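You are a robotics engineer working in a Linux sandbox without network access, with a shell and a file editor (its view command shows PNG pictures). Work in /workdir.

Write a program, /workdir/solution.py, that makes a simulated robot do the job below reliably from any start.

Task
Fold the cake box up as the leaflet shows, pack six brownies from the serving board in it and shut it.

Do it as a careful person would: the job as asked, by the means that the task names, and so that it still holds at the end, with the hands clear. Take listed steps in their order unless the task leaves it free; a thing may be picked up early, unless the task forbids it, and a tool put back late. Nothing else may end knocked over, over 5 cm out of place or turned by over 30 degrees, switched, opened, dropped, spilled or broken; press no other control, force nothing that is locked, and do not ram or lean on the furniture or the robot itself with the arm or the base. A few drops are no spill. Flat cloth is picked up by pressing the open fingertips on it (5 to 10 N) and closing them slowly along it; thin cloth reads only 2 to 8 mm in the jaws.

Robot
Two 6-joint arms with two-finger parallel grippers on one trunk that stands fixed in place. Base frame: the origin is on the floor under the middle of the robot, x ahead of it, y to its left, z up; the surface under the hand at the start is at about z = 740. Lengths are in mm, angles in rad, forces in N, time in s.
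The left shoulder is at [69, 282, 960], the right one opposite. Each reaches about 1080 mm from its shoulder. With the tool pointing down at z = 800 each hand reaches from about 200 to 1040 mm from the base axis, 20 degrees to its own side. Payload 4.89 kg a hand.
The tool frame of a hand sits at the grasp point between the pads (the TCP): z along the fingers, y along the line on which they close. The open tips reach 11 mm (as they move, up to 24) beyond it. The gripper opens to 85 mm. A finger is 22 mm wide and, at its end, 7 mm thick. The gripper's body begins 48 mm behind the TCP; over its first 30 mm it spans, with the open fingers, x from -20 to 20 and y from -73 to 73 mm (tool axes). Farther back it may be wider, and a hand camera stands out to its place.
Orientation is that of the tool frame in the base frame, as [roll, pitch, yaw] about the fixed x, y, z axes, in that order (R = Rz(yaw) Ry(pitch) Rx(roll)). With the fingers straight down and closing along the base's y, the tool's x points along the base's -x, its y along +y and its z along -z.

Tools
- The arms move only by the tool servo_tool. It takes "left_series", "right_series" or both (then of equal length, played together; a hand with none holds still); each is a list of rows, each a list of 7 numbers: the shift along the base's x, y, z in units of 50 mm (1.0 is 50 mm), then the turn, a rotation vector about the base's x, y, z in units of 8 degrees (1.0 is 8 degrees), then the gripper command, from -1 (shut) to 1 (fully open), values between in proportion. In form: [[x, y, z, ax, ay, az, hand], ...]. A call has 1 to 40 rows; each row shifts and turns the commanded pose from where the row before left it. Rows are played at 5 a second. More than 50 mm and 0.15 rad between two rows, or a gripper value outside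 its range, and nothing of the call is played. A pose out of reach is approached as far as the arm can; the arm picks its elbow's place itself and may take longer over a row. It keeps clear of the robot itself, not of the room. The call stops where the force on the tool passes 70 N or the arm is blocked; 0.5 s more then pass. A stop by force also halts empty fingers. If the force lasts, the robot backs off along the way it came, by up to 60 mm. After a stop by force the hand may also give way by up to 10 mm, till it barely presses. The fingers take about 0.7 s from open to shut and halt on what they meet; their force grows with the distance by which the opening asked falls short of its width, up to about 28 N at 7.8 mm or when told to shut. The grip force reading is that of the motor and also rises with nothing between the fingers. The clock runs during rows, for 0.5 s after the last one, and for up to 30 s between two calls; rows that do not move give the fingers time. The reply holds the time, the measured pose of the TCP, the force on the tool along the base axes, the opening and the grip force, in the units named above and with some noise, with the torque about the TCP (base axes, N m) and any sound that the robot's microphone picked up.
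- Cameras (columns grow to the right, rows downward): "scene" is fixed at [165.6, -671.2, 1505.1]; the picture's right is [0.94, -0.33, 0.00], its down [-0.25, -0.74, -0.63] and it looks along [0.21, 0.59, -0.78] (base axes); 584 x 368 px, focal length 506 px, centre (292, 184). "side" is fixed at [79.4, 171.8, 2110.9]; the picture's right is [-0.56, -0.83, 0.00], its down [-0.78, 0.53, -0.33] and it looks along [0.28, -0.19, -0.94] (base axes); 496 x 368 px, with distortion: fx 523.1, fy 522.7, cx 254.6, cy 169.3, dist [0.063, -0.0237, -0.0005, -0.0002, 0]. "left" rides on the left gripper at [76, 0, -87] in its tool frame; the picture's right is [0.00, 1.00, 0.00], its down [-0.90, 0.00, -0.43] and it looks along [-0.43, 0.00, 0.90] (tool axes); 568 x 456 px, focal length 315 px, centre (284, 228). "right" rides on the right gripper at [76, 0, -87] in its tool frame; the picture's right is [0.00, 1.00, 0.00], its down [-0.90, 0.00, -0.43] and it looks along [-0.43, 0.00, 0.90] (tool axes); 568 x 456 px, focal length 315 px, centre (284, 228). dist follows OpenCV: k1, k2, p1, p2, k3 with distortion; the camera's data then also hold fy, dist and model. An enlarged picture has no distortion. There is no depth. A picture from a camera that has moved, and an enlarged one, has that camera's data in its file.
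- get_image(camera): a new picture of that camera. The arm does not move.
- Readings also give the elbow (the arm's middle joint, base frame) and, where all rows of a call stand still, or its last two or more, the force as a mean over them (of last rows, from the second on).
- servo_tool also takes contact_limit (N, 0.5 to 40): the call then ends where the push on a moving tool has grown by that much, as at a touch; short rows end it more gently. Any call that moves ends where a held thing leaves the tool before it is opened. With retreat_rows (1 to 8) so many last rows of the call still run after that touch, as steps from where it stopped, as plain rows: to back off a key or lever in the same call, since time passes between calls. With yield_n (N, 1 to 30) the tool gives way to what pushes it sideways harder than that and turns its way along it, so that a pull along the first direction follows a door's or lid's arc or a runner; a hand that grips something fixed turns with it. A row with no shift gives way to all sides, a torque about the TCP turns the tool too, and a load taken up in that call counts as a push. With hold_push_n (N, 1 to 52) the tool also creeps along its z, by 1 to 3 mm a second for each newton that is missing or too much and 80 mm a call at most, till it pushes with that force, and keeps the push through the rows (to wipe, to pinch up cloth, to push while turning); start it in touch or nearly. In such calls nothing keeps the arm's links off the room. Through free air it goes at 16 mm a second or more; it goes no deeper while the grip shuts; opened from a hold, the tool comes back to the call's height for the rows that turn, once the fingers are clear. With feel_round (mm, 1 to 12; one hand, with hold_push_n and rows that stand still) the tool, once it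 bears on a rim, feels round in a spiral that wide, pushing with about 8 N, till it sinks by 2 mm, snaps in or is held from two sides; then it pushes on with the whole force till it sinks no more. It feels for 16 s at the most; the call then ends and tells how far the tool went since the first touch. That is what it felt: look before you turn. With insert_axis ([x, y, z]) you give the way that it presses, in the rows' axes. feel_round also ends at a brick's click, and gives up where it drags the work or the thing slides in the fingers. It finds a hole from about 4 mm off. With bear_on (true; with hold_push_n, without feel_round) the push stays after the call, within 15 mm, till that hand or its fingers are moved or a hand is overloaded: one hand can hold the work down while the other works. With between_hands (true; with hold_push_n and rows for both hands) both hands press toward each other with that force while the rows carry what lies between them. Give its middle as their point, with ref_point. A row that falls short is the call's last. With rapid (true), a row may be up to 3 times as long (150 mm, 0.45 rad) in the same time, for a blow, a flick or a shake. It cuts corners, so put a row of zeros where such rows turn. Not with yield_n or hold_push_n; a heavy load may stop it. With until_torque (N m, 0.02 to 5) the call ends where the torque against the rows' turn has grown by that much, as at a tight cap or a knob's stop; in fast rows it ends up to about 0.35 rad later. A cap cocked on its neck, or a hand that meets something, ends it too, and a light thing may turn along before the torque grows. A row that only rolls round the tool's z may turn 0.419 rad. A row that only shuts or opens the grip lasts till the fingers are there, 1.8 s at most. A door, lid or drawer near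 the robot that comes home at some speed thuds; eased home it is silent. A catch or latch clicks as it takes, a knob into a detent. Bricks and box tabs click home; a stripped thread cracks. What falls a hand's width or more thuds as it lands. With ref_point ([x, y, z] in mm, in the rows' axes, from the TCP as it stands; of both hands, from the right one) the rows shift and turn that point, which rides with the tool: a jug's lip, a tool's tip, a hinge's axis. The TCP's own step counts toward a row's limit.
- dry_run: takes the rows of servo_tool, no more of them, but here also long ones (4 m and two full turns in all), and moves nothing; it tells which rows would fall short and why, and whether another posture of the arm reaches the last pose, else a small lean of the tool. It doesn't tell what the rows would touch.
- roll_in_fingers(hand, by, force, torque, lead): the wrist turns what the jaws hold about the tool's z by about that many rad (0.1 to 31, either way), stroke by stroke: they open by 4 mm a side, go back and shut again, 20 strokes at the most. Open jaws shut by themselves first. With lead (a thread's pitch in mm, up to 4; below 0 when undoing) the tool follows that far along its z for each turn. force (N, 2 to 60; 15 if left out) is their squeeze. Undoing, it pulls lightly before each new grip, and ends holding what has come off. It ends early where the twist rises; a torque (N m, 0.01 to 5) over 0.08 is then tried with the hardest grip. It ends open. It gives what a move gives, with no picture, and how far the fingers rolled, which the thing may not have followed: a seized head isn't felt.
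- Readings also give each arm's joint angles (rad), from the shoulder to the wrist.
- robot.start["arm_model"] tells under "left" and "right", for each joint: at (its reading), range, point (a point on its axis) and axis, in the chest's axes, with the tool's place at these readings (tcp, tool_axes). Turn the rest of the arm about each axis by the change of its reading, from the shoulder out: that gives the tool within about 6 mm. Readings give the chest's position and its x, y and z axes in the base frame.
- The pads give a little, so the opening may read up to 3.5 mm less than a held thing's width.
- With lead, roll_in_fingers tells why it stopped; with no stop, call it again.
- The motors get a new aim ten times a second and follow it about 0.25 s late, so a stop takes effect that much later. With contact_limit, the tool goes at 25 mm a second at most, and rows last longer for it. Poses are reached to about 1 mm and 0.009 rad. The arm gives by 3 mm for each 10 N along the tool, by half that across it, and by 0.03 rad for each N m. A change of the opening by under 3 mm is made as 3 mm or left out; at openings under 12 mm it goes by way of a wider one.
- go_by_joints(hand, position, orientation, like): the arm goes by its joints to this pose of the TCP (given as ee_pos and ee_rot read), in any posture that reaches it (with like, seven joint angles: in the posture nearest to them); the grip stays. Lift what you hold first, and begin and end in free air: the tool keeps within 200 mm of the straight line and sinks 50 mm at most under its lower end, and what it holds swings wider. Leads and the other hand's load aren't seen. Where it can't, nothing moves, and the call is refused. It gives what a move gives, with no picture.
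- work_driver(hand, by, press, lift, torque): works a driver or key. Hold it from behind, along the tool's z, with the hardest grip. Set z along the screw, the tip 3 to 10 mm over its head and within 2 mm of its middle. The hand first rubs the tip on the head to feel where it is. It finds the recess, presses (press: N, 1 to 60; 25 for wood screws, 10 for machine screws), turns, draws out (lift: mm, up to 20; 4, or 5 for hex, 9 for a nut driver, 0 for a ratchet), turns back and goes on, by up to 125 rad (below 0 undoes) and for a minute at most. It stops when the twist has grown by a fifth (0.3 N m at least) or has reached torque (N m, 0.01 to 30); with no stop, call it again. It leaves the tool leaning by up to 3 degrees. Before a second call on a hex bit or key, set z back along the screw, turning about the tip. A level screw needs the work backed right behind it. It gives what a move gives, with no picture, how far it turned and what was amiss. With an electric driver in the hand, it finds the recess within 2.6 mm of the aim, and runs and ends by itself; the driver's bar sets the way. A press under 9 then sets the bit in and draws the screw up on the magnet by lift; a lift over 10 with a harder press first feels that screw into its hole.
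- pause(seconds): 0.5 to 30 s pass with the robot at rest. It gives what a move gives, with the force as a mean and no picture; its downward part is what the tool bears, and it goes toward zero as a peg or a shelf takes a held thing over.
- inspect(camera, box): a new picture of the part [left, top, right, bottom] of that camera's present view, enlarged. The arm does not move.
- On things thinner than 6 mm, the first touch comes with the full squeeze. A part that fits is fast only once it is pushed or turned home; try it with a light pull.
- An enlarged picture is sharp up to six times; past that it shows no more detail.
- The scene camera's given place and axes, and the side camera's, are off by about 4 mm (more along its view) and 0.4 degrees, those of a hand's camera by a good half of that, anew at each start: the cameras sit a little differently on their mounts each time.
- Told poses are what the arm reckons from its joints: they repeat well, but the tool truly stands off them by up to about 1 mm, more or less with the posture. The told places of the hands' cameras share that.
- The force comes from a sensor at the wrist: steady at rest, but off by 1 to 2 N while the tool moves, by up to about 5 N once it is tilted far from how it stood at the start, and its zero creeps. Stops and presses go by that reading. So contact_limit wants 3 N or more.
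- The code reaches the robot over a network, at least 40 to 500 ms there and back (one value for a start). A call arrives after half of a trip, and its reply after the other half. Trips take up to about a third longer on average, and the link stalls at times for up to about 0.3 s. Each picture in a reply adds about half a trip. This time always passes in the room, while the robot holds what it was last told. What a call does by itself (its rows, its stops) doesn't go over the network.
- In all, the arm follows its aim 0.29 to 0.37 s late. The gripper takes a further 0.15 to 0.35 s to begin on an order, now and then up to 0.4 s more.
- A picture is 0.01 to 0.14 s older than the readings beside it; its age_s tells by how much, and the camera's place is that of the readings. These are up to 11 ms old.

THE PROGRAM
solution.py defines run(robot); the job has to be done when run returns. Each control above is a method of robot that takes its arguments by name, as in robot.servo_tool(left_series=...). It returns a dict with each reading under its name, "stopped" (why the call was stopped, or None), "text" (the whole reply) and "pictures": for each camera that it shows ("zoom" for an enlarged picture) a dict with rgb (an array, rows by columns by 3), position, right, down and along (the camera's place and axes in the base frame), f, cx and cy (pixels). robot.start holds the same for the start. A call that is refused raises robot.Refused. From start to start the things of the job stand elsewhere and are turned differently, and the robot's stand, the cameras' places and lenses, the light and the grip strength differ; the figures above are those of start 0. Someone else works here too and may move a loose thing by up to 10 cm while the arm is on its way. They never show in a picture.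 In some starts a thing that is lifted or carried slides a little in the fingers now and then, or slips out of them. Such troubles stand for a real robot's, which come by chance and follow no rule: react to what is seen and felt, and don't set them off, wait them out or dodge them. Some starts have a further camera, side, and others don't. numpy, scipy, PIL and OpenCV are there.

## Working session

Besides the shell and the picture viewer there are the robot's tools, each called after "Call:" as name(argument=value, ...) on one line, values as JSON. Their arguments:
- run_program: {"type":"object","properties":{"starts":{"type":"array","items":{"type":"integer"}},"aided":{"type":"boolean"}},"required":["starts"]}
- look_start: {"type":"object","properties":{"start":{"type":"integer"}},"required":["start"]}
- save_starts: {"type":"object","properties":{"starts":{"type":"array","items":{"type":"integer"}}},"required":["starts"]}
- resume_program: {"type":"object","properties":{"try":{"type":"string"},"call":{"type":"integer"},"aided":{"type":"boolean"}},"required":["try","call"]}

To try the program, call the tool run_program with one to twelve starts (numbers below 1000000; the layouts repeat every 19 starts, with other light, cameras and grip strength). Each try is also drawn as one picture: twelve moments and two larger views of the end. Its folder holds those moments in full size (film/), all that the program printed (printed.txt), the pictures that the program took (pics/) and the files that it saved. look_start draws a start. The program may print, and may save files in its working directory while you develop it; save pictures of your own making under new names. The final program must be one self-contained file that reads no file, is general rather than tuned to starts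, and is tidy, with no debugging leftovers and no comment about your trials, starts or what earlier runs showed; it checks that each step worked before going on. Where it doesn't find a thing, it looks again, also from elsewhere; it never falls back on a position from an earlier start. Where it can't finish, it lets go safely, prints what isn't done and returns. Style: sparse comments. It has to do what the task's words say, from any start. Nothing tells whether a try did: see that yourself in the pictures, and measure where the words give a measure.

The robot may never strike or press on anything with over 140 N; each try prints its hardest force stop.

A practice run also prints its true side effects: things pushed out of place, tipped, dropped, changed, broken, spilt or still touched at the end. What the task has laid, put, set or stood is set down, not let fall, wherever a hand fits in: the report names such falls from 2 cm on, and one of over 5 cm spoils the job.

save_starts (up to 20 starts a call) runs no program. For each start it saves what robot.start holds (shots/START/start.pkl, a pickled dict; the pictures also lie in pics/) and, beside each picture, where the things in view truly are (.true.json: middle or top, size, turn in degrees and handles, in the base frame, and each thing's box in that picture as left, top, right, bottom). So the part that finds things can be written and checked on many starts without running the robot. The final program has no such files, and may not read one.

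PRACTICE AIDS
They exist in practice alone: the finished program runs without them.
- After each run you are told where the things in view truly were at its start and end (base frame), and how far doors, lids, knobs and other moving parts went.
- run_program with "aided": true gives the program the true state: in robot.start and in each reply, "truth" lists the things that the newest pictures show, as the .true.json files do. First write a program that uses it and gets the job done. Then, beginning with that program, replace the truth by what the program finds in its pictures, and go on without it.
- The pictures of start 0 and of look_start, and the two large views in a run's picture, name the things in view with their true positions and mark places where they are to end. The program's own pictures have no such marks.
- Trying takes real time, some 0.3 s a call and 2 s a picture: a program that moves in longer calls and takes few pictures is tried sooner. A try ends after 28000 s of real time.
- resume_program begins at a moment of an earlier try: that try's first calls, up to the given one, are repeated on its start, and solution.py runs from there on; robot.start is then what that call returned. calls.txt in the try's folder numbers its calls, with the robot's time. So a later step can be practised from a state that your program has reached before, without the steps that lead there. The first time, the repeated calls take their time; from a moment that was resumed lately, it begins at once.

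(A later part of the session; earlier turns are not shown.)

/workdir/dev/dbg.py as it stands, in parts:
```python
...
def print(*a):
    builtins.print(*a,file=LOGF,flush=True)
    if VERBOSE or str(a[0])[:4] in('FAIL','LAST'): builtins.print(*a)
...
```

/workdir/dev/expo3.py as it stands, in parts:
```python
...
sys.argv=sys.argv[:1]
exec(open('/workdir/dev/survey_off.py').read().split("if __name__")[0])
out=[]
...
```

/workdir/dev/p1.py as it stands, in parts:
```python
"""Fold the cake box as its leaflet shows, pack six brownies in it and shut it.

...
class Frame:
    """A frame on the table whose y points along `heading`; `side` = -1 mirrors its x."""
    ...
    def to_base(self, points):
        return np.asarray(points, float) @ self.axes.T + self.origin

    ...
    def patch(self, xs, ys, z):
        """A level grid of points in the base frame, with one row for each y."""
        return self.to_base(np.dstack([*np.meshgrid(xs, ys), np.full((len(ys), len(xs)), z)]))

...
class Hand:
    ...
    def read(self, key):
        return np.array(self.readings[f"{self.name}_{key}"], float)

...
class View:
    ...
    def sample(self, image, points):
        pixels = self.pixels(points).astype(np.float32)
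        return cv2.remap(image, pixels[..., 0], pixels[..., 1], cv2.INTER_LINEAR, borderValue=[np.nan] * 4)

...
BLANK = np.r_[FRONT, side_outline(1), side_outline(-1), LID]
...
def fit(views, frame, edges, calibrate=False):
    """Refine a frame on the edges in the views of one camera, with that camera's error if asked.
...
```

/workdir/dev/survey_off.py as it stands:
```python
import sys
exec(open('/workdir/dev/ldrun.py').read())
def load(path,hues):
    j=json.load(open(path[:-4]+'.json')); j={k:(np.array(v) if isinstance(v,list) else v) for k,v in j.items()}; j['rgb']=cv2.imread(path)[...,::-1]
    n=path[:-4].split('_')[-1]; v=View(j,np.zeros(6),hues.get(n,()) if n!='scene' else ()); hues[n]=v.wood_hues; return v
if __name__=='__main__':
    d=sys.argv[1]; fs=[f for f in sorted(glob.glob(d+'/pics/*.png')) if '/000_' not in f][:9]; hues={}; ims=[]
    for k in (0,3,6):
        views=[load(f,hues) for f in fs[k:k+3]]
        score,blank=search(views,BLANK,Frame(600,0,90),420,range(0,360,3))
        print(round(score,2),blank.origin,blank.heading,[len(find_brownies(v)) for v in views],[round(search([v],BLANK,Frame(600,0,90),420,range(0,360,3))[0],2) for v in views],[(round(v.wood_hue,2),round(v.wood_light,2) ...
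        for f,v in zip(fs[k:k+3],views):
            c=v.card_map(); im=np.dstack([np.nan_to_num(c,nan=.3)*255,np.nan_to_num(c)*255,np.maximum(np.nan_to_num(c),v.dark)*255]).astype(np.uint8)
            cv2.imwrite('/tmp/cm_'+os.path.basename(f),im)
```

Call:
save_starts(starts=[5060,5061,5062,5063,5064,5065,5066,5067,5068,5069,5070,5071,5072,5073,5074,5075,5076,5077,5078,5079])

```text
shots/5060: start.pkl, pics/000_scene.true.json, pics/000_right.true.json, pics/000_left.true.json, pics/000_side.true.json
shots/5061: start.pkl, pics/000_scene.true.json, pics/000_right.true.json, pics/000_left.true.json, pics/000_side.true.json
shots/5062: start.pkl, pics/000_scene.true.json, pics/000_right.true.json, pics/000_left.true.json, pics/000_side.true.json
shots/5063: start.pkl, pics/000_scene.true.json, pics/000_right.true.json, pics/000_left.true.json, pics/000_side.true.json
shots/5064: start.pkl, pics/000_scene.true.json, pics/000_right.true.json, pics/000_left.true.json, pics/000_side.true.json
shots/5065: start.pkl, pics/000_scene.true.json, pics/000_right.true.json, pics/000_left.true.json, pics/000_side.true.json
shots/5066: start.pkl, pics/000_scene.true.json, pics/000_right.true.json, pics/000_left.true.json, pics/000_side.true.json
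shots/5067: start.pkl, pics/000_scene.true.json, pics/000_right.true.json, pics/000_left.true.json, pics/000_side.true.json
shots/5068: start.pkl, pics/000_scene.true.json, pics/000_right.true.json, pics/000_left.true.json, pics/000_side.true.json
shots/5069: start.pkl, pics/000_scene.true.json, pics/000_right.true.json, pics/000_left.true.json, pics/000_side.true.json
shots/5070: start.pkl, pics/000_scene.true.json, pics/000_right.true.json, pics/000_left.true.json, pics/000_side.true.json
shots/5071: start.pkl, pics/000_scene.true.json, pics/000_right.true.json, pics/000_left.true.json, pics/000_side.true.json
shots/5072: start.pkl, pics/000_scene.true.json, pics/000_right.true.json, pics/000_left.true.json, pics/000_side.true.json
shots/5073: start.pkl, pics/000_scene.true.json, pics/000_right.true.json, pics/000_left.true.json, pics/000_side.true.json
shots/5074: start.pkl, pics/000_scene.true.json, pics/000_right.true.json, pics/000_left.true.json, pics/000_side.true.json
shots/5075: start.pkl, pics/000_scene.true.json, pics/000_right.true.json, pics/000_left.true.json, pics/000_side.true.json
shots/5076: start.pkl, pics/000_scene.true.json, pics/000_right.true.json, pics/000_left.true.json, pics/000_side.true.json
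shots/5077: start.pkl, pics/000_scene.true.json, pics/000_right.true.json, pics/000_left.true.json, pics/000_side.true.json
shots/5078: start.pkl, pics/000_scene.true.json, pics/000_right.true.json, pics/000_left.true.json, pics/000_side.true.json
shots/5079: start.pkl, pics/000_scene.true.json, pics/000_right.true.json, pics/000_left.true.json, pics/000_side.true.json
```

Call:
save_starts(starts=[5080,5081,5082,5083,5084,5085,5086,5087,5088,5089,5090,5091,5092,5093,5094,5095,5096,5097,5098,5099])

```text
shots/5080: start.pkl, pics/000_scene.true.json, pics/000_right.true.json, pics/000_left.true.json, pics/000_side.true.json
shots/5081: start.pkl, pics/000_scene.true.json, pics/000_right.true.json, pics/000_left.true.json, pics/000_side.true.json
shots/5082: start.pkl, pics/000_scene.true.json, pics/000_right.true.json, pics/000_left.true.json, pics/000_side.true.json
shots/5083: start.pkl, pics/000_scene.true.json, pics/000_right.true.json, pics/000_left.true.json, pics/000_side.true.json
shots/5084: start.pkl, pics/000_scene.true.json, pics/000_right.true.json, pics/000_left.true.json, pics/000_side.true.json
shots/5085: start.pkl, pics/000_scene.true.json, pics/000_right.true.json, pics/000_left.true.json, pics/000_side.true.json
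shots/5086: start.pkl, pics/000_scene.true.json, pics/000_right.true.json, pics/000_left.true.json, pics/000_side.true.json
shots/5087: start.pkl, pics/000_scene.true.json, pics/000_right.true.json, pics/000_left.true.json, pics/000_side.true.json
shots/5088: start.pkl, pics/000_scene.true.json, pics/000_right.true.json, pics/000_left.true.json, pics/000_side.true.json
shots/5089: start.pkl, pics/000_scene.true.json, pics/000_right.true.json, pics/000_left.true.json, pics/000_side.true.json
shots/5090: start.pkl, pics/000_scene.true.json, pics/000_right.true.json, pics/000_left.true.json, pics/000_side.true.json
shots/5091: start.pkl, pics/000_scene.true.json, pics/000_right.true.json, pics/000_left.true.json, pics/000_side.true.json
shots/5092: start.pkl, pics/000_scene.true.json, pics/000_right.true.json, pics/000_left.true.json, pics/000_side.true.json
shots/5093: start.pkl, pics/000_scene.true.json, pics/000_right.true.json, pics/000_left.true.json, pics/000_side.true.json
shots/5094: start.pkl, pics/000_scene.true.json, pics/000_right.true.json, pics/000_left.true.json, pics/000_side.true.json
shots/5095: start.pkl, pics/000_scene.true.json, pics/000_right.true.json, pics/000_left.true.json, pics/000_side.true.json
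shots/5096: start.pkl, pics/000_scene.true.json, pics/000_right.true.json, pics/000_left.true.json, pics/000_side.true.json
shots/5097: start.pkl, pics/000_scene.true.json, pics/000_right.true.json, pics/000_left.true.json, pics/000_side.true.json
shots/5098: start.pkl, pics/000_scene.true.json, pics/000_right.true.json, pics/000_left.true.json, pics/000_side.true.json
shots/5099: start.pkl, pics/000_scene.true.json, pics/000_right.true.json, pics/000_left.true.json, pics/000_side.true.json
```

```bash
cd /workdir && cat > dev/shots_eval.py <<'E'
import sys; sys.argv=sys.argv[:1]
exec(open('/workdir/dev/survey_off.py').read().split("if __name__")[0])
rows=[]
for d in sorted(glob.glob('/workdir/shots/*'),key=lambda d:int(d.split('/')[-1])):
    n=int(d.split('/')[-1]); T=json.load(open(d+'/pics/000_scene.true.json'))['things']
    b=[t for t in T if t['name']=='cake box']
    if not b: continue
    box=Frame(*b[0]['centre'][:2],b[0]['yaw']+90)
    P=box.patch(np.arange(-70,71,8),np.arange(-60,260,8),3)
    for c in ('scene','left','right'):
        v=load(d+'/pics/000_%s.png'%c,{})
        rgb=v.sample(v.rgb,P).reshape(-1,3); h=v.sample(v.hue,P).ravel()-v.wood_hue; ok=rgb[:,0]>75
        if ok.sum()<120: continue
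        lines=[box.to_base(BLANK[:,:3]+k*BLANK[:,3:]) for k in (-5,5)]
        vis=np.all([v.sample(v.rgb,l[None])[0,:,0]>75 for l in lines],0)
        f,_,seen=fit([v],box,BLANK)
        noise=np.median(np.abs(v.rgb[...,1]-cv2.GaussianBlur(v.rgb[...,1],(0,0),1.2)))
        rows.append((n,c,float(np.median(rgb[ok,0])),float(np.median(h[ok])),float(v.wood_hue),float(v.wood_green),float(seen[vis].mean()) if vis.sum()>40 else np.nan,float(noise)))
json.dump(rows,open('/tmp/shots.json','w'))
for name,sel in (('scene',lambda r:r[1]=='scene'),('hands',lambda r:r[1]!='scene')):
    R=[r for r in rows if sel(r)]; print(name,len(R))
    for i,k in ((2,'red'),(3,'dhue'),(4,'woodhue'),(5,'green'),(6,'seen'),(7,'noise')):
        S=sorted([r for r in R if np.isfinite(r[i])],key=lambda r:r[i]); f=lambda r:'%d%s:%.3g'%(r[0],r[1][0],r[i])
        print(' ',k,' '.join(map(f,S[:4])),'| %.3g |'%S[len(S)//2][i],' '.join(map(f,S[-3:])))
E
OMP_NUM_THREADS=1 timeout 500 python dev/shots_eval.py
```

```text
scene 165
  red 15s:136 5033s:137 5027s:140 5000s:140 | 179 | 47s:249 5030s:251 5049s:257
  dhue 5019s:0.227 5084s:0.229 42s:0.237 43s:0.246 | 0.292 | 5070s:0.33 5080s:0.357 5071s:0.366
  woodhue 5063s:-0.707 33s:-0.693 5076s:-0.686 41s:-0.684 | -0.588 | 12s:-0.418 5033s:-0.417 5009s:-0.412
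  green 5059s:0.0318 5054s:0.0382 5087s:0.041 58s:0.0428 | 0.0737 | 5045s:0.105 5013s:0.108 5018s:0.109
  seen 42s:0.178 5060s:0.269 5071s:0.271 5073s:0.281 | 0.648 | 1s:0.95 5054s:0.953 5097s:0.953
  noise 11s:0.726 5060s:0.734 5094s:0.75 5044s:0.788 | 1.25 | 5042s:2.01 5089s:2.04 39s:2.06
hands 227
  red 5000l:123 5037l:127 5088r:128 5025l:128 | 170 | 34r:245 5019l:247 5049r:284
  dhue 5042r:0.195 5064r:0.202 5059r:0.203 5080r:0.207 | 0.269 | 35l:0.324 5039r:0.33 49r:0.351
  woodhue 5006l:-0.721 34l:-0.718 26l:-0.717 5056l:-0.695 | -0.567 | 51l:-0.423 5052r:-0.406 5078r:-0.4
  green 58r:0.0286 5033r:0.031 5033l:0.031 5071r:0.0369 | 0.0703 | 5083l:0.106 5012l:0.113 5038l:0.113
  seen 5070l:0.458 5067l:0.507 5007l:0.526 5023l:0.533 | 0.859 | 5041l:1 5061l:1 5098r:1
  noise 5056r:0.588 5006l:0.598 5080l:0.607 321l:0.608 | 0.953 | 5038l:1.74 5030r:1.75 17r:1.78
```

Call:
run_program(starts=[5049,5042,5064,5059,5080,5070,5067,5000,5033,5039,5071,333])

```text
start 5049: the program ran to its end; ended at 1061 s after 418 calls; force stops 0; side effects: none; picture: runs/189_start5049/film.png
truly, at the start (base frame, mm): cake box middle [582.0, -19.0, 741.0], turned 129.0 degrees; brownie middle [696.0, -143.0, 759.0], turned -135.0 degrees; cake box inside top [581.0, -20.0, 743.0], turned 129.0 degrees; brownie middle [589.0, -240.0, 759.0], turned -138.0 degrees; brownie middle [796.0, -40.0, 759.0], turned -133.0 degrees; brownie middle [640.0, -189.0, 759.0], turned -131.0 degrees; brownie middle [746.0, -92.0, 759.0], turned -140.0 degrees; brownie middle [539.0, -292.0, 759.0], turned -134.0 degrees; cake box left lid wing middle [478.0, -223.0, 741.0], turned to 0.0 degrees (shut 90.0, open 0.0); cake box right side middle [518.0, 60.0, 741.0], turned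 to 0.0 degrees (shut 90.0, open 0.0); cake box right front ear middle [602.0, 127.0, 741.0], turned to 0.0 degrees (shut 90.0, open 0.0); cake box left back ear middle [564.0, -163.0, 741.0], turned to 0.0 degrees (shut 90.0, open 0.0); cake box front wall middle [665.0, 49.0, 741.0], turned to -0.0 degrees (shut 90.0, open 0.0); leaflet middle [853.0, -301.0, 873.0], turned -126.0 degrees; cake box wall top middle [682.0, 63.0, 741.0], turned to 0.0 degrees (shut 90.0, open 0.0); serving board middle [669.0, -167.0, 744.0], turned -136.0 degrees
truly, at the end (base frame, mm): cake box middle [657.0, 95.0, 741.0], turned 136.0 degrees; brownie middle [645.0, 148.0, 754.0], turned -135.0 degrees; cake box inside top [656.0, 93.0, 743.0], turned 136.0 degrees; brownie middle [676.0, 117.0, 754.0], turned -135.0 degrees; brownie middle [710.0, 84.0, 754.0], turned -135.0 degrees; brownie middle [602.0, 106.0, 754.0], turned -134.0 degrees; brownie middle [635.0, 73.0, 754.0], turned -134.0 degrees; brownie middle [670.0, 39.0, 754.0], turned -134.0 degrees; serving board middle [669.0, -168.0, 744.0], turned -137.0 degrees
truly, parts that move: cake box left lid wing turns from 90 (shut) to 0 (open) degrees: 0 at the start, 0 to 172 on the way, 93.4 at the end; cake box right side turns from 90 (shut) to 0 (open) degrees: 0 at the start, 0 to 151.9 on the way, 89.2 at the end; cake box right front ear turns from 90 (shut) to 0 (open) degrees: 0 at the start, -48.9 to 158.1 on the way, 89.5 at the end; cake box left back ear turns from 90 (shut) to 0 (open) degrees: 0 at the start, -28.1 to 152.8 on the way, 89.2 at the end; cake box front wall turns from 90 (shut) to 0 (open) degrees: -0 at the start, -0.1 to 91.1 on the way, 89.2 at the end; cake box wall top turns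 from 90 (shut) to 0 (open) degrees: 0 at the start, 0 to 106.8 on the way, 92.2 at the end; cake box lid turns from 90 (shut) to 0 (open) degrees: 0 at the start, -0.7 to 93.9 on the way, 93.9 at the end; cake box lid flap turns from 90 (shut) to 0 (open) degrees: 0 at the start, 0 to 99.2 on the way, 85.3 at the end
The box is folded, packed with six brownies and shut.

start 5042: the program ran to its end; ended at 1067 s after 432 calls; force stops 0; side effects: none; picture: runs/189_start5042/film.png
truly, at the start (base frame, mm): cake box middle [604.0, 63.0, 742.0], turned -51.0 degrees; brownie middle [644.0, -217.0, 759.0], turned -133.0 degrees; cake box inside top [606.0, 64.0, 743.0], turned -51.0 degrees; brownie middle [599.0, -274.0, 759.0], turned -129.0 degrees; brownie middle [740.0, -110.0, 759.0], turned -130.0 degrees; brownie middle [830.0, 3.0, 759.0], turned -128.0 degrees; brownie middle [785.0, -54.0, 759.0], turned -135.0 degrees; brownie middle [689.0, -161.0, 759.0], turned -126.0 degrees; leaflet middle [821.0, -295.0, 873.0], turned -137.0 degrees; cake box left back ear middle [622.0, 208.0, 742.0], turned to 0.0 degrees (shut 90.0, open 0.0); cake box left lid wing middle [709.0, 267.0, 741.0], turned to 0.0 degrees (shut 90.0, open 0.0); cake box left side middle [540.0, 141.0, 742.0], turned to -0.0 degrees (shut 90.0, open 0.0); cake box back wall middle [687.0, 130.0, 742.0], turned to -0.1 degrees (shut 90.0, open 0.0); cake box lid middle [765.0, 194.0, 741.0], turned to 0.1 degrees (shut 90.0, open 0.0); serving board middle [716.0, -137.0, 744.0], turned -131.0 degrees; cake box right front ear middle [585.0, -83.0, 742.0], turned to -0.0 degrees (shut 90.0, open 0.0)
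truly, at the end (base frame, mm): cake box middle [568.0, -9.0, 741.0], turned -42.0 degrees; brownie middle [513.0, -1.0, 754.0], turned -132.0 degrees; cake box inside top [569.0, -8.0, 743.0], turned -42.0 degrees; brownie middle [546.0, -31.0, 754.0], turned -132.0 degrees; brownie middle [581.0, -63.0, 754.0], turned -132.0 degrees; brownie middle [554.0, 44.0, 754.0], turned -132.0 degrees; brownie middle [588.0, 12.0, 754.0], turned -132.0 degrees; brownie middle [622.0, -16.0, 754.0], turned -133.0 degrees; cake box right front ear middle [554.0, -110.0, 761.0], turned to 89.5 degrees (shut 90.0, open 0.0); cake box wall top middle [511.0, -71.0, 780.0], turned to 94.1 degrees (shut 90.0, open 0.0); cake box left back ear middle [580.0, 92.0, 761.0], turned to 89.2 degrees (shut 90.0, open 0.0); cake box front wall middle [509.0, -73.0, 761.0], turned to 89.3 degrees (shut 90.0, open 0.0); leaflet middle [821.0, -295.0, 873.0], turned -137.0 degrees; cake box inner wall middle [514.0, -68.0, 761.0], turned to 84.8 degrees (shut 90.0, open 0.0); cake box lid flap middle [517.0, -65.0, 763.0], turned to 85.3 degrees (shut 90.0, open 0.0)
truly, parts that move: cake box left back ear turns from 90 (shut) to 0 (open) degrees: 0 at the start, -31.2 to 157.3 on the way, 89.2 at the end; cake box left lid wing turns from 90 (shut) to 0 (open) degrees: 0 at the start, 0 to 172 on the way, 93.2 at the end; cake box left side turns from 90 (shut) to 0 (open) degrees: -0 at the start, -0 to 147.4 on the way, 89.6 at the end; cake box back wall turns from 90 (shut) to 0 (open) degrees: -0.1 at the start, -0.2 to 90.6 on the way, 86.8 at the end; cake box lid turns from 90 (shut) to 0 (open) degrees: 0.1 at the start, -0.6 to 94 on the way, 94 at the end; cake box right front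 ear turns from 90 (shut) to 0 (open) degrees: -0 at the start, -66.9 to 154.4 on the way, 89.5 at the end; cake box left front ear turns from 90 (shut) to 0 (open) degrees: -0 at the start, -31.2 to 156.6 on the way, 89.5 at the end; cake box inner wall turns from 90 (shut) to 0 (open) degrees: 0 at the start, -2.1 to 108.3 on the way, 84.8 at the end
The box is folded, packed with six brownies and shut.

start 5064: the program ran to its end; ended at 1047 s after 415 calls; force stops 0; side effects: none; picture: runs/189_start5064/film.png
truly, at the start (base frame, mm): cake box middle [617.0, 173.0, 742.0], turned -67.0 degrees; brownie middle [739.0, 24.0, 759.0], turned 43.0 degrees; cake box inside top [619.0, 173.0, 743.0], turned -67.0 degrees; brownie middle [788.0, 77.0, 759.0], turned 47.0 degrees; brownie middle [690.0, -28.0, 759.0], turned 50.0 degrees; brownie middle [635.0, -75.0, 759.0], turned 46.0 degrees; brownie middle [536.0, -180.0, 759.0], turned 48.0 degrees; brownie middle [585.0, -127.0, 759.0], turned 41.0 degrees; cake box left side middle [578.0, 266.0, 742.0], turned to -0.0 degrees (shut 90.0, open 0.0); cake box left back ear middle [675.0, 307.0, 742.0], turned to 0.0 degrees (shut 90.0, open 0.0); cake box back wall middle [715.0, 214.0, 742.0], turned to -0.1 degrees (shut 90.0, open 0.0); cake box left front ear middle [479.0, 224.0, 742.0], turned to -0.0 degrees (shut 90.0, open 0.0); leaflet middle [760.0, -199.0, 873.0], turned -136.0 degrees; cake box front wall middle [519.0, 132.0, 742.0], turned to -0.0 degrees (shut 90.0, open 0.0); cake box left lid wing middle [775.0, 339.0, 741.0], turned to 0.0 degrees (shut 90.0, open 0.0); cake box wall top middle [498.0, 123.0, 742.0], turned to 0.0 degrees (shut 90.0, open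 0.0)
truly, at the end (base frame, mm): cake box middle [525.0, 86.0, 741.0], turned -47.0 degrees; brownie middle [472.0, 101.0, 754.0], turned 44.0 degrees; cake box inside top [526.0, 87.0, 743.0], turned -47.0 degrees; brownie middle [504.0, 67.0, 754.0], turned 43.0 degrees; brownie middle [535.0, 33.0, 754.0], turned 44.0 degrees; brownie middle [516.0, 142.0, 754.0], turned 44.0 degrees; brownie middle [549.0, 109.0, 754.0], turned 43.0 degrees; brownie middle [578.0, 75.0, 754.0], turned 44.0 degrees; cake box left back ear middle [545.0, 187.0, 761.0], turned to 89.2 degrees (shut 90.0, open 0.0); cake box left lid wing middle [476.0, 145.0, 765.0], turned to 93.5 degrees (shut 90.0, open 0.0); cake box left side middle [469.0, 146.0, 761.0], turned to 89.2 degrees (shut 90.0, open 0.0); leaflet middle [760.0, -199.0, 873.0], turned -136.0 degrees; cake box back wall middle [589.0, 146.0, 761.0], turned to 86.8 degrees (shut 90.0, open 0.0); cake box lid middle [530.0, 91.0, 779.0], turned to 93.9 degrees (shut 90.0, open 0.0); cake box right front ear middle [504.0, -13.0, 761.0], turned to 89.5 degrees (shut 90.0, open 0.0)
truly, parts that move: cake box left side turns from 90 (shut) to 0 (open) degrees: -0 at the start, -0 to 153.8 on the way, 89.2 at the end; cake box left back ear turns from 90 (shut) to 0 (open) degrees: 0 at the start, -55.8 to 155.1 on the way, 89.2 at the end; cake box back wall turns from 90 (shut) to 0 (open) degrees: -0.1 at the start, -0.3 to 90.6 on the way, 86.8 at the end; cake box left front ear turns from 90 (shut) to 0 (open) degrees: -0 at the start, -55.8 to 155.8 on the way, 89.5 at the end; cake box front wall turns from 90 (shut) to 0 (open) degrees: -0 at the start, -0.1 to 90.7 on the way, 89.2 at the end; cake box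 left lid wing turns from 90 (shut) to 0 (open) degrees: 0 at the start, 0 to 172 on the way, 93.5 at the end; cake box wall top turns from 90 (shut) to 0 (open) degrees: 0 at the start, 0 to 105.2 on the way, 90.8 at the end; cake box inner wall turns from 90 (shut) to 0 (open) degrees: 0 at the start, -3 to 107 on the way, 88.1 at the end
The box is folded, packed with six brownies and shut.

start 5059: the program ran to its end; ended at 1134 s after 434 calls; force stops 0; side effects: none; picture: runs/189_start5059/film.png
truly, at the start (base frame, mm): cake box middle [694.0, 187.0, 741.0], turned 137.0 degrees; brownie middle [669.0, -123.0, 759.0], turned -137.0 degrees; cake box inside top [693.0, 186.0, 743.0], turned 137.0 degrees; brownie middle [821.0, 31.0, 759.0], turned -139.0 degrees; brownie middle [869.0, 84.0, 759.0], turned -132.0 degrees; brownie middle [620.0, -176.0, 759.0], turned -133.0 degrees; brownie middle [717.0, -69.0, 759.0], turned -130.0 degrees; brownie middle [772.0, -22.0, 759.0], turned -134.0 degrees; cake box right side middle [619.0, 256.0, 741.0], turned to 0.0 degrees (shut 90.0, open 0.0); cake box right front ear middle [692.0, 335.0, 741.0], turned to 0.0 degrees (shut 90.0, open 0.0); cake box right back ear middle [548.0, 178.0, 741.0], turned to 0.0 degrees (shut 90.0, open 0.0); cake box front wall middle [766.0, 266.0, 741.0], turned to -0.0 degrees (shut 90.0, open 0.0); cake box back wall middle [622.0, 109.0, 741.0], turned to -0.0 degrees (shut 90.0, open 0.0); cake box wall top middle [781.0, 283.0, 741.0], turned to 0.0 degrees (shut 90.0, open 0.0); cake box left side middle [769.0, 119.0, 741.0], turned to 0.0 degrees (shut 90.0, open 0.0); cake box inner wall middle [796.0, 299.0, 741.0], turned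 to 0.0 degrees (shut 90.0, open 0.0)
truly, at the end (base frame, mm): cake box middle [643.0, 131.0, 741.0], turned 137.0 degrees; brownie middle [629.0, 184.0, 754.0], turned -133.0 degrees; cake box inside top [642.0, 130.0, 743.0], turned 137.0 degrees; brownie middle [663.0, 153.0, 754.0], turned -133.0 degrees; brownie middle [696.0, 122.0, 754.0], turned -133.0 degrees; brownie middle [587.0, 139.0, 754.0], turned -133.0 degrees; brownie middle [622.0, 108.0, 754.0], turned -133.0 degrees; brownie middle [655.0, 76.0, 754.0], turned -133.0 degrees; cake box right side middle [583.0, 186.0, 761.0], turned to 89.2 degrees (shut 90.0, open 0.0); cake box right front ear middle [657.0, 231.0, 761.0], turned to 89.5 degrees (shut 90.0, open 0.0); cake box right lid wing middle [584.0, 179.0, 764.0], turned to 93.2 degrees (shut 90.0, open 0.0)
truly, parts that move: cake box right side turns from 90 (shut) to 0 (open) degrees: 0 at the start, 0 to 150.6 on the way, 89.2 at the end; cake box right front ear turns from 90 (shut) to 0 (open) degrees: 0 at the start, -44.3 to 161 on the way, 89.5 at the end; cake box right back ear turns from 90 (shut) to 0 (open) degrees: 0 at the start, -44.3 to 156.8 on the way, 89.2 at the end; cake box front wall turns from 90 (shut) to 0 (open) degrees: -0 at the start, -0.1 to 91 on the way, 89.2 at the end; cake box back wall turns from 90 (shut) to 0 (open) degrees: -0 at the start, -0.1 to 90.6 on the way, 86.8 at the end; cake box wall top turns from 90 (shut) to 0 (open) degrees: 0 at the start, 0 to 107 on the way, 91.5 at the end; cake box left side turns from 90 (shut) to 0 (open) degrees: 0 at the start, 0 to 147.3 on the way, 89.2 at the end; cake box inner wall turns from 90 (shut) to 0 (open) degrees: 0 at the start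, -1.5 to 112.5 on the way, 87.5 at the end
The box is folded, packed with six brownies and shut.

start 5080: the program ran to its end; ended at 948 s after 415 calls; force stops 0; side effects: none; picture: runs/189_start5080/film.png
truly, at the start (base frame, mm): cake box middle [604.0, 63.0, 742.0], turned -51.0 degrees; brownie middle [644.0, -217.0, 759.0], turned -133.0 degrees; cake box inside top [606.0, 64.0, 743.0], turned -51.0 degrees; brownie middle [599.0, -274.0, 759.0], turned -129.0 degrees; brownie middle [740.0, -110.0, 759.0], turned -130.0 degrees; brownie middle [830.0, 3.0, 759.0], turned -128.0 degrees; brownie middle [785.0, -54.0, 759.0], turned -135.0 degrees; brownie middle [689.0, -161.0, 759.0], turned -126.0 degrees; cake box left back ear middle [622.0, 208.0, 742.0], turned to 0.0 degrees (shut 90.0, open 0.0); cake box left side middle [540.0, 141.0, 742.0], turned to -0.0 degrees (shut 90.0, open 0.0); cake box back wall middle [687.0, 130.0, 742.0], turned to -0.1 degrees (shut 90.0, open 0.0); cake box left lid wing middle [709.0, 267.0, 741.0], turned to 0.0 degrees (shut 90.0, open 0.0); cake box left front ear middle [457.0, 73.0, 742.0], turned to -0.0 degrees (shut 90.0, open 0.0); cake box lid middle [765.0, 194.0, 741.0], turned to 0.1 degrees (shut 90.0, open 0.0); cake box front wall middle [522.0, -4.0, 742.0], turned to -0.0 degrees (shut 90.0, open 0.0); cake box right back ear middle [750.0, 52.0, 742.0], turned to 0.0 degrees (shut 90.0, open 0.0)
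truly, at the end (base frame, mm): cake box middle [566.0, -12.0, 741.0], turned -42.0 degrees; brownie middle [511.0, -2.0, 754.0], turned -132.0 degrees; cake box inside top [567.0, -10.0, 743.0], turned -42.0 degrees; brownie middle [546.0, -33.0, 754.0], turned -133.0 degrees; brownie middle [579.0, -63.0, 754.0], turned -132.0 degrees; brownie middle [553.0, 43.0, 754.0], turned -133.0 degrees; brownie middle [587.0, 11.0, 754.0], turned -133.0 degrees; brownie middle [617.0, -20.0, 754.0], turned -133.0 degrees; cake box right front ear middle [552.0, -112.0, 761.0], turned to 89.5 degrees (shut 90.0, open 0.0); cake box wall top middle [509.0, -73.0, 780.0], turned to 93.7 degrees (shut 90.0, open 0.0); cake box left back ear middle [578.0, 90.0, 761.0], turned to 89.2 degrees (shut 90.0, open 0.0); cake box front wall middle [507.0, -76.0, 761.0], turned to 89.2 degrees (shut 90.0, open 0.0); leaflet middle [821.0, -295.0, 873.0], turned -137.0 degrees; cake box inner wall middle [512.0, -71.0, 761.0], turned to 85.2 degrees (shut 90.0, open 0.0); cake box lid flap middle [515.0, -67.0, 762.0], turned to 85.1 degrees (shut 90.0, open 0.0)
truly, parts that move: cake box left back ear turns from 90 (shut) to 0 (open) degrees: 0 at the start, -28.2 to 155.8 on the way, 89.2 at the end; cake box left side turns from 90 (shut) to 0 (open) degrees: -0 at the start, -0 to 146.7 on the way, 89.6 at the end; cake box back wall turns from 90 (shut) to 0 (open) degrees: -0.1 at the start, -0.2 to 90.6 on the way, 86.8 at the end; cake box left lid wing turns from 90 (shut) to 0 (open) degrees: 0 at the start, 0 to 172 on the way, 92.5 at the end; cake box left front ear turns from 90 (shut) to 0 (open) degrees: -0 at the start, -28.2 to 156.9 on the way, 89.5 at the end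; cake box lid turns from 90 (shut) to 0 (open) degrees: 0.1 at the start, -1 to 94.2 on the way, 94.2 at the end; cake box front wall turns from 90 (shut) to 0 (open) degrees: -0 at the start, -0.1 to 90.7 on the way, 89.2 at the end; cake box right back ear turns from 90 (shut) to 0 (open) degrees: 0 at the start, -66.8 to 158.2 on the way, 89.2 at the end
The box is folded, packed with six brownies and shut.

start 5070: the program ran to its end; ended at 963 s after 415 calls; force stops 0; side effects: none; picture: runs/189_start5070/film.png
truly, at the start (base frame, mm): cake box middle [670.0, 213.0, 742.0], turned -47.0 degrees; brownie middle [837.0, 91.0, 759.0], turned -138.0 degrees; cake box inside top [671.0, 214.0, 743.0], turned -47.0 degrees; brownie middle [639.0, -117.0, 759.0], turned -132.0 degrees; brownie middle [885.0, 145.0, 759.0], turned -131.0 degrees; brownie middle [687.0, -64.0, 759.0], turned -136.0 degrees; brownie middle [735.0, -10.0, 759.0], turned -129.0 degrees; brownie middle [789.0, 38.0, 759.0], turned -133.0 degrees; cake box left back ear middle [678.0, 359.0, 742.0], turned to 0.0 degrees (shut 90.0, open 0.0); cake box left side middle [601.0, 287.0, 742.0], turned to -0.0 degrees (shut 90.0, open 0.0); cake box back wall middle [747.0, 286.0, 742.0], turned to -0.1 degrees (shut 90.0, open 0.0); leaflet middle [885.0, -139.0, 873.0], turned -143.0 degrees; cake box left lid wing middle [760.0, 424.0, 741.0], turned to 0.0 degrees (shut 90.0, open 0.0); cake box left front ear middle [523.0, 213.0, 742.0], turned to -0.0 degrees (shut 90.0, open 0.0); cake box lid middle [821.0, 356.0, 741.0], turned to 0.1 degrees (shut 90.0, open 0.0); cake box front wall middle [593.0, 140.0, 742.0], turned to -0.0 degrees (shut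 90.0, open 0.0)
truly, at the end (base frame, mm): cake box middle [599.0, 128.0, 741.0], turned -45.0 degrees; brownie middle [546.0, 140.0, 754.0], turned -135.0 degrees; cake box inside top [600.0, 129.0, 743.0], turned -45.0 degrees; brownie middle [578.0, 108.0, 754.0], turned -135.0 degrees; brownie middle [610.0, 76.0, 754.0], turned -135.0 degrees; brownie middle [590.0, 183.0, 754.0], turned -135.0 degrees; brownie middle [620.0, 151.0, 754.0], turned -135.0 degrees; brownie middle [652.0, 115.0, 754.0], turned -135.0 degrees; cake box left back ear middle [617.0, 229.0, 761.0], turned to 89.2 degrees (shut 90.0, open 0.0); cake box left lid wing middle [549.0, 186.0, 765.0], turned to 92.5 degrees (shut 90.0, open 0.0); cake box left side middle [542.0, 186.0, 761.0], turned to 89.1 degrees (shut 90.0, open 0.0)
truly, parts that move: cake box left back ear turns from 90 (shut) to 0 (open) degrees: 0 at the start, -37.7 to 157 on the way, 89.2 at the end; cake box left side turns from 90 (shut) to 0 (open) degrees: -0 at the start, -0 to 149.1 on the way, 89.1 at the end; cake box back wall turns from 90 (shut) to 0 (open) degrees: -0.1 at the start, -0.3 to 90.6 on the way, 86.8 at the end; cake box left lid wing turns from 90 (shut) to 0 (open) degrees: 0 at the start, 0 to 172 on the way, 92.5 at the end; cake box left front ear turns from 90 (shut) to 0 (open) degrees: -0 at the start, -37.8 to 158.2 on the way, 89.5 at the end; cake box lid turns from 90 (shut) to 0 (open) degrees: 0.1 at the start, -0.6 to 93.7 on the way, 93.7 at the end; cake box front wall turns from 90 (shut) to 0 (open) degrees: -0 at the start, -0.1 to 91.1 on the way, 89.2 at the end; cake box right front ear turns from 90 (shut) to 0 (open) degrees: -0 at the start, -62.7 to 153.5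 on the way, 89.5 at the end
The box is folded, packed with six brownies and shut.

start 5067: the program ran to its end; ended at 1202 s after 464 calls; force stops 0; side effects: none; picture: runs/189_start5067/film.png
truly, at the start (base frame, mm): cake box middle [742.0, 198.0, 741.0], turned 135.0 degrees; brownie middle [747.0, -111.0, 759.0], turned -129.0 degrees; cake box inside top [741.0, 197.0, 743.0], turned 135.0 degrees; brownie middle [981.0, 163.0, 759.0], turned -128.0 degrees; brownie middle [838.0, 1.0, 759.0], turned -126.0 degrees; brownie middle [935.0, 107.0, 759.0], turned -135.0 degrees; brownie middle [890.0, 51.0, 759.0], turned -130.0 degrees; brownie middle [792.0, -55.0, 759.0], turned -133.0 degrees; cake box right back ear middle [596.0, 194.0, 741.0], turned to 0.0 degrees (shut 90.0, open 0.0); cake box right side middle [671.0, 269.0, 741.0], turned to 0.0 degrees (shut 90.0, open 0.0); cake box lid flap middle [528.0, -17.0, 741.0], turned to 0.0 degrees (shut 90.0, open 0.0); cake box right lid wing middle [529.0, 114.0, 741.0], turned to 0.0 degrees (shut 90.0, open 0.0); cake box right front ear middle [747.0, 345.0, 741.0], turned to 0.0 degrees (shut 90.0, open 0.0); cake box left lid wing middle [659.0, -16.0, 741.0], turned to 0.0 degrees (shut 90.0, open 0.0); cake box back wall middle [667.0, 123.0, 741.0], turned to -0.0 degrees (shut 90.0, open 0.0); cake box lid middle [596.0, 51.0, 741.0], turned to 0.0 degrees (shut 90.0, open 0.0)
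truly, at the end (base frame, mm): cake box middle [728.0, 169.0, 741.0], turned 140.0 degrees; brownie middle [711.0, 220.0, 754.0], turned -130.0 degrees; cake box inside top [726.0, 168.0, 743.0], turned 140.0 degrees; brownie middle [746.0, 190.0, 754.0], turned -130.0 degrees; brownie middle [781.0, 161.0, 754.0], turned -130.0 degrees; brownie middle [672.0, 175.0, 754.0], turned 140.0 degrees; brownie middle [708.0, 147.0, 754.0], turned -130.0 degrees; brownie middle [742.0, 115.0, 754.0], turned -130.0 degrees
truly, parts that move: cake box right back ear turns from 90 (shut) to 0 (open) degrees: 0 at the start, -37.4 to 156.8 on the way, 89.2 at the end; cake box right side turns from 90 (shut) to 0 (open) degrees: 0 at the start, 0 to 149 on the way, 89.2 at the end; cake box lid flap turns from 90 (shut) to 0 (open) degrees: 0 at the start, 0 to 107.1 on the way, 85 at the end; cake box right lid wing turns from 90 (shut) to 0 (open) degrees: 0 at the start, 0 to 172 on the way, 93.1 at the end; cake box right front ear turns from 90 (shut) to 0 (open) degrees: 0 at the start, -37.4 to 156.8 on the way, 89.5 at the end; cake box left lid wing turns from 90 (shut) to 0 (open) degrees: 0 at the start, 0 to 172 on the way, 93.5 at the end; cake box back wall turns from 90 (shut) to 0 (open) degrees: -0 at the start, -0.1 to 90.6 on the way, 86.8 at the end; cake box lid turns from 90 (shut) to 0 (open) degrees: 0 at the start, -0.8 to 94.3 on the way, 94.3 at the end
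The box is folded, packed with six brownies and shut.

start 5000: the program ran to its end; ended at 999 s after 429 calls; force stops 0; side effects: none; picture: runs/189_start5000/film.png
truly, at the start (base frame, mm): cake box middle [659.0, 134.0, 741.0], turned 113.0 degrees; brownie middle [728.0, -92.0, 759.0], turned -136.0 degrees; cake box inside top [658.0, 133.0, 743.0], turned 113.0 degrees; brownie middle [671.0, -136.0, 759.0], turned -132.0 degrees; brownie middle [779.0, -40.0, 759.0], turned -141.0 degrees; brownie middle [569.0, -238.0, 759.0], turned -135.0 degrees; brownie middle [620.0, -187.0, 759.0], turned -139.0 degrees; brownie middle [830.0, 11.0, 759.0], turned -134.0 degrees; cake box right side middle [620.0, 227.0, 741.0], turned to 0.0 degrees (shut 90.0, open 0.0); cake box right front ear middle [719.0, 269.0, 741.0], turned to 0.0 degrees (shut 90.0, open 0.0); cake box right back ear middle [523.0, 186.0, 741.0], turned to 0.0 degrees (shut 90.0, open 0.0); cake box front wall middle [757.0, 175.0, 741.0], turned to -0.0 degrees (shut 90.0, open 0.0); cake box back wall middle [562.0, 93.0, 741.0], turned to -0.0 degrees (shut 90.0, open 0.0); cake box wall top middle [778.0, 184.0, 741.0], turned to 0.0 degrees (shut 90.0, open 0.0); leaflet middle [879.0, -260.0, 873.0], turned -141.0 degrees; cake box inner wall middle [799.0, 193.0, 741.0], turned to 0.0 degrees (shut 90.0, open 0.0)
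truly, at the end (base frame, mm): cake box middle [655.0, 108.0, 741.0], turned 134.0 degrees; brownie middle [641.0, 162.0, 754.0], turned -136.0 degrees; cake box inside top [653.0, 107.0, 743.0], turned 134.0 degrees; brownie middle [674.0, 128.0, 754.0], turned -136.0 degrees; brownie middle [706.0, 95.0, 754.0], turned -136.0 degrees; brownie middle [600.0, 118.0, 754.0], turned 134.0 degrees; brownie middle [632.0, 86.0, 754.0], turned -136.0 degrees; brownie middle [663.0, 53.0, 754.0], turned -136.0 degrees; cake box right side middle [598.0, 167.0, 761.0], turned to 89.2 degrees (shut 90.0, open 0.0)
truly, parts that move: cake box right side turns from 90 (shut) to 0 (open) degrees: 0 at the start, 0 to 152.1 on the way, 89.2 at the end; cake box right front ear turns from 90 (shut) to 0 (open) degrees: 0 at the start, -49.4 to 157.3 on the way, 89.5 at the end; cake box right back ear turns from 90 (shut) to 0 (open) degrees: 0 at the start, -49.3 to 156.5 on the way, 89.2 at the end; cake box front wall turns from 90 (shut) to 0 (open) degrees: -0 at the start, -0 to 90.8 on the way, 89.2 at the end; cake box back wall turns from 90 (shut) to 0 (open) degrees: -0 at the start, -0.3 to 90.6 on the way, 86.8 at the end; cake box wall top turns from 90 (shut) to 0 (open) degrees: 0 at the start, 0 to 99.7 on the way, 91.9 at the end; cake box inner wall turns from 90 (shut) to 0 (open) degrees: 0 at the start, -2.2 to 106 on the way, 87.1 at the end; cake box right lid wing turns from 90 (shut) to 0 (open) degrees: 0 at the start, 0 to 172 on the way, 92.3 at the end
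The box is folded, packed with six brownies and shut.

start 5033: the program ran to its end; ended at 954 s after 426 calls; force stops 0; side effects: none; picture: runs/189_start5033/film.png
truly, at the start (base frame, mm): cake box middle [638.0, 193.0, 741.0], turned 146.0 degrees; brownie middle [771.0, 7.0, 759.0], turned -136.0 degrees; cake box inside top [637.0, 192.0, 743.0], turned 146.0 degrees; brownie middle [626.0, -152.0, 759.0], turned -134.0 degrees; brownie middle [818.0, 62.0, 759.0], turned -129.0 degrees; brownie middle [725.0, -48.0, 759.0], turned -131.0 degrees; brownie middle [672.0, -97.0, 759.0], turned -127.0 degrees; brownie middle [579.0, -207.0, 759.0], turned -130.0 degrees; cake box lid flap middle [467.0, -58.0, 741.0], turned to 0.0 degrees (shut 90.0, open 0.0); cake box right front ear middle [615.0, 339.0, 741.0], turned to 0.0 degrees (shut 90.0, open 0.0); cake box right side middle [554.0, 250.0, 741.0], turned to 0.0 degrees (shut 90.0, open 0.0); cake box left lid wing middle [596.0, -32.0, 741.0], turned to 0.0 degrees (shut 90.0, open 0.0); serving board middle [700.0, -74.0, 744.0], turned -132.0 degrees; cake box front wall middle [698.0, 281.0, 741.0], turned to -0.0 degrees (shut 90.0, open 0.0); cake box wall top middle [711.0, 300.0, 741.0], turned to 0.0 degrees (shut 90.0, open 0.0); cake box inner wall middle [723.0, 319.0, 741.0], turned to 0.0 degrees (shut 90.0, open 0.0)
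truly, at the end (base frame, mm): cake box middle [632.0, 143.0, 741.0], turned 140.0 degrees; brownie middle [616.0, 194.0, 754.0], turned -130.0 degrees; cake box inside top [631.0, 141.0, 743.0], turned 140.0 degrees; brownie middle [650.0, 164.0, 754.0], turned -130.0 degrees; brownie middle [685.0, 135.0, 754.0], turned -131.0 degrees; brownie middle [577.0, 149.0, 754.0], turned -130.0 degrees; brownie middle [611.0, 118.0, 754.0], turned -131.0 degrees; brownie middle [646.0, 90.0, 754.0], turned -130.0 degrees; cake box right front ear middle [642.0, 244.0, 761.0], turned to 89.5 degrees (shut 90.0, open 0.0); cake box right side middle [570.0, 196.0, 761.0], turned to 89.2 degrees (shut 90.0, open 0.0); cake box right lid wing middle [571.0, 189.0, 764.0], turned to 92.1 degrees (shut 90.0, open 0.0)
truly, parts that move: cake box lid flap turns from 90 (shut) to 0 (open) degrees: 0 at the start, 0 to 101.2 on the way, 85.2 at the end; cake box right front ear turns from 90 (shut) to 0 (open) degrees: 0 at the start, -45.8 to 159.4 on the way, 89.5 at the end; cake box right side turns from 90 (shut) to 0 (open) degrees: 0 at the start, 0 to 151.1 on the way, 89.2 at the end; cake box left lid wing turns from 90 (shut) to 0 (open) degrees: 0 at the start, 0 to 172 on the way, 92.4 at the end; cake box front wall turns from 90 (shut) to 0 (open) degrees: -0 at the start, -0.1 to 91 on the way, 89.2 at the end; cake box wall top turns from 90 (shut) to 0 (open) degrees: 0 at the start, 0 to 104.7 on the way, 91.2 at the end; cake box inner wall turns from 90 (shut) to 0 (open) degrees: 0 at the start, -2.2 to 108.8 on the way, 87.8 at the end; cake box lid turns from 90 (shut) to 0 (open) degrees: 0 at the start, -1.1 to 94.1 on the way, 94.1 at the end
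The box is folded, packed with six brownies and shut.

start 5039: the program ran to its end; ended at 1050 s after 473 calls; force stops 0; side effects: none; picture: runs/189_start5039/film.png
truly, at the start (base frame, mm): cake box middle [506.0, -77.0, 741.0], turned 174.0 degrees; brownie middle [724.0, 91.0, 759.0], turned -87.0 degrees; cake box inside top [506.0, -79.0, 743.0], turned 174.0 degrees; brownie middle [760.0, -194.0, 759.0], turned -81.0 degrees; brownie middle [735.0, 20.0, 759.0], turned -82.0 degrees; brownie middle [713.0, 163.0, 759.0], turned -80.0 degrees; brownie middle [738.0, -52.0, 759.0], turned -78.0 degrees; brownie middle [749.0, -123.0, 759.0], turned -85.0 degrees; cake box left lid wing middle [577.0, -295.0, 741.0], turned to 0.0 degrees (shut 90.0, open 0.0); cake box lid middle [486.0, -284.0, 741.0], turned to 0.0 degrees (shut 90.0, open 0.0); cake box lid flap middle [476.0, -380.0, 741.0], turned to 0.0 degrees (shut 90.0, open 0.0); cake box inner wall middle [521.0, 74.0, 741.0], turned to 0.0 degrees (shut 90.0, open 0.0); cake box left front ear middle [617.0, 20.0, 741.0], turned to 0.0 degrees (shut 90.0, open 0.0); cake box left back ear middle [596.0, -192.0, 741.0], turned to 0.0 degrees (shut 90.0, open 0.0); cake box wall top middle [519.0, 51.0, 741.0], turned to 0.0 degrees (shut 90.0, open 0.0); cake box front wall middle [517.0, 28.0, 741.0], turned to -0.0 degrees (shut 90.0, open 0.0)
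truly, at the end (base frame, mm): cake box middle [543.0, -30.0, 741.0], turned -172.0 degrees; brownie middle [493.0, -8.0, 754.0], turned -82.0 degrees; cake box inside top [543.0, -32.0, 743.0], turned -172.0 degrees; brownie middle [539.0, -2.0, 754.0], turned -172.0 degrees; brownie middle [584.0, 4.0, 754.0], turned -82.0 degrees; brownie middle [502.0, -68.0, 754.0], turned -82.0 degrees; brownie middle [547.0, -60.0, 754.0], turned -82.0 degrees; brownie middle [592.0, -54.0, 754.0], turned -81.0 degrees; wafer roll middle [694.0, 485.0, 762.0], turned 0.0 degrees; cake box right back ear middle [496.0, -121.0, 761.0], turned to 89.2 degrees (shut 90.0, open 0.0); snowman head middle [753.0, 413.0, 767.0], turned -90.0 degrees; cake box back wall middle [555.0, -117.0, 761.0], turned to 86.8 degrees (shut 90.0, open 0.0); cake box wall top middle [531.0, 52.0, 780.0], turned to 92.7 degrees (shut 90.0, open 0.0); snowman body middle [753.0, 463.0, 766.0], turned -90.0 degrees; cake box front wall middle [531.0, 56.0, 761.0], turned to 89.2 degrees (shut 90.0, open 0.0); candy stick middle [753.0, 511.0, 776.0], turned -90.0 degrees
truly, parts that move: cake box left lid wing turns from 90 (shut) to 0 (open) degrees: 0 at the start, 0 to 172 on the way, 92.6 at the end; cake box lid turns from 90 (shut) to 0 (open) degrees: 0 at the start, -0.6 to 93.9 on the way, 93.9 at the end; cake box lid flap turns from 90 (shut) to 0 (open) degrees: 0 at the start, 0 to 101.8 on the way, 85.4 at the end; cake box inner wall turns from 90 (shut) to 0 (open) degrees: 0 at the start, -2.1 to 109 on the way, 86.3 at the end; cake box left front ear turns from 90 (shut) to 0 (open) degrees: 0 at the start, -28 to 158 on the way, 89.5 at the end; cake box left back ear turns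 from 90 (shut) to 0 (open) degrees: 0 at the start, -28 to 152.5 on the way, 89.2 at the end; cake box wall top turns from 90 (shut) to 0 (open) degrees: 0 at the start, 0 to 111.2 on the way, 92.7 at the end; cake box front wall turns from 90 (shut) to 0 (open) degrees: -0 at the start, -0.1 to 92.4 on the way, 89.2 at the end
The box is folded, packed with six brownies and shut.

start 5071: the program ran to its end; ended at 1110 s after 459 calls; force stops 0; side effects: none; picture: runs/189_start5071/film.png
truly, at the start (base frame, mm): cake box middle [638.0, 193.0, 741.0], turned 146.0 degrees; brownie middle [771.0, 7.0, 759.0], turned -137.0 degrees; cake box inside top [637.0, 192.0, 743.0], turned 146.0 degrees; brownie middle [626.0, -152.0, 759.0], turned -135.0 degrees; brownie middle [818.0, 62.0, 759.0], turned -130.0 degrees; brownie middle [725.0, -48.0, 759.0], turned -132.0 degrees; brownie middle [672.0, -97.0, 759.0], turned -128.0 degrees; brownie middle [579.0, -207.0, 759.0], turned -131.0 degrees; cake box right side middle [554.0, 250.0, 741.0], turned to 0.0 degrees (shut 90.0, open 0.0); cake box right front ear middle [615.0, 339.0, 741.0], turned to 0.0 degrees (shut 90.0, open 0.0); cake box front wall middle [698.0, 281.0, 741.0], turned to -0.0 degrees (shut 90.0, open 0.0); cake box wall top middle [711.0, 300.0, 741.0], turned to 0.0 degrees (shut 90.0, open 0.0); cake box right back ear middle [495.0, 163.0, 741.0], turned to 0.0 degrees (shut 90.0, open 0.0); leaflet middle [864.0, -167.0, 873.0], turned -131.0 degrees; cake box inner wall middle [723.0, 319.0, 741.0], turned to 0.0 degrees (shut 90.0, open 0.0); cake box back wall middle [578.0, 105.0, 741.0], turned to -0.0 degrees (shut 90.0, open 0.0)
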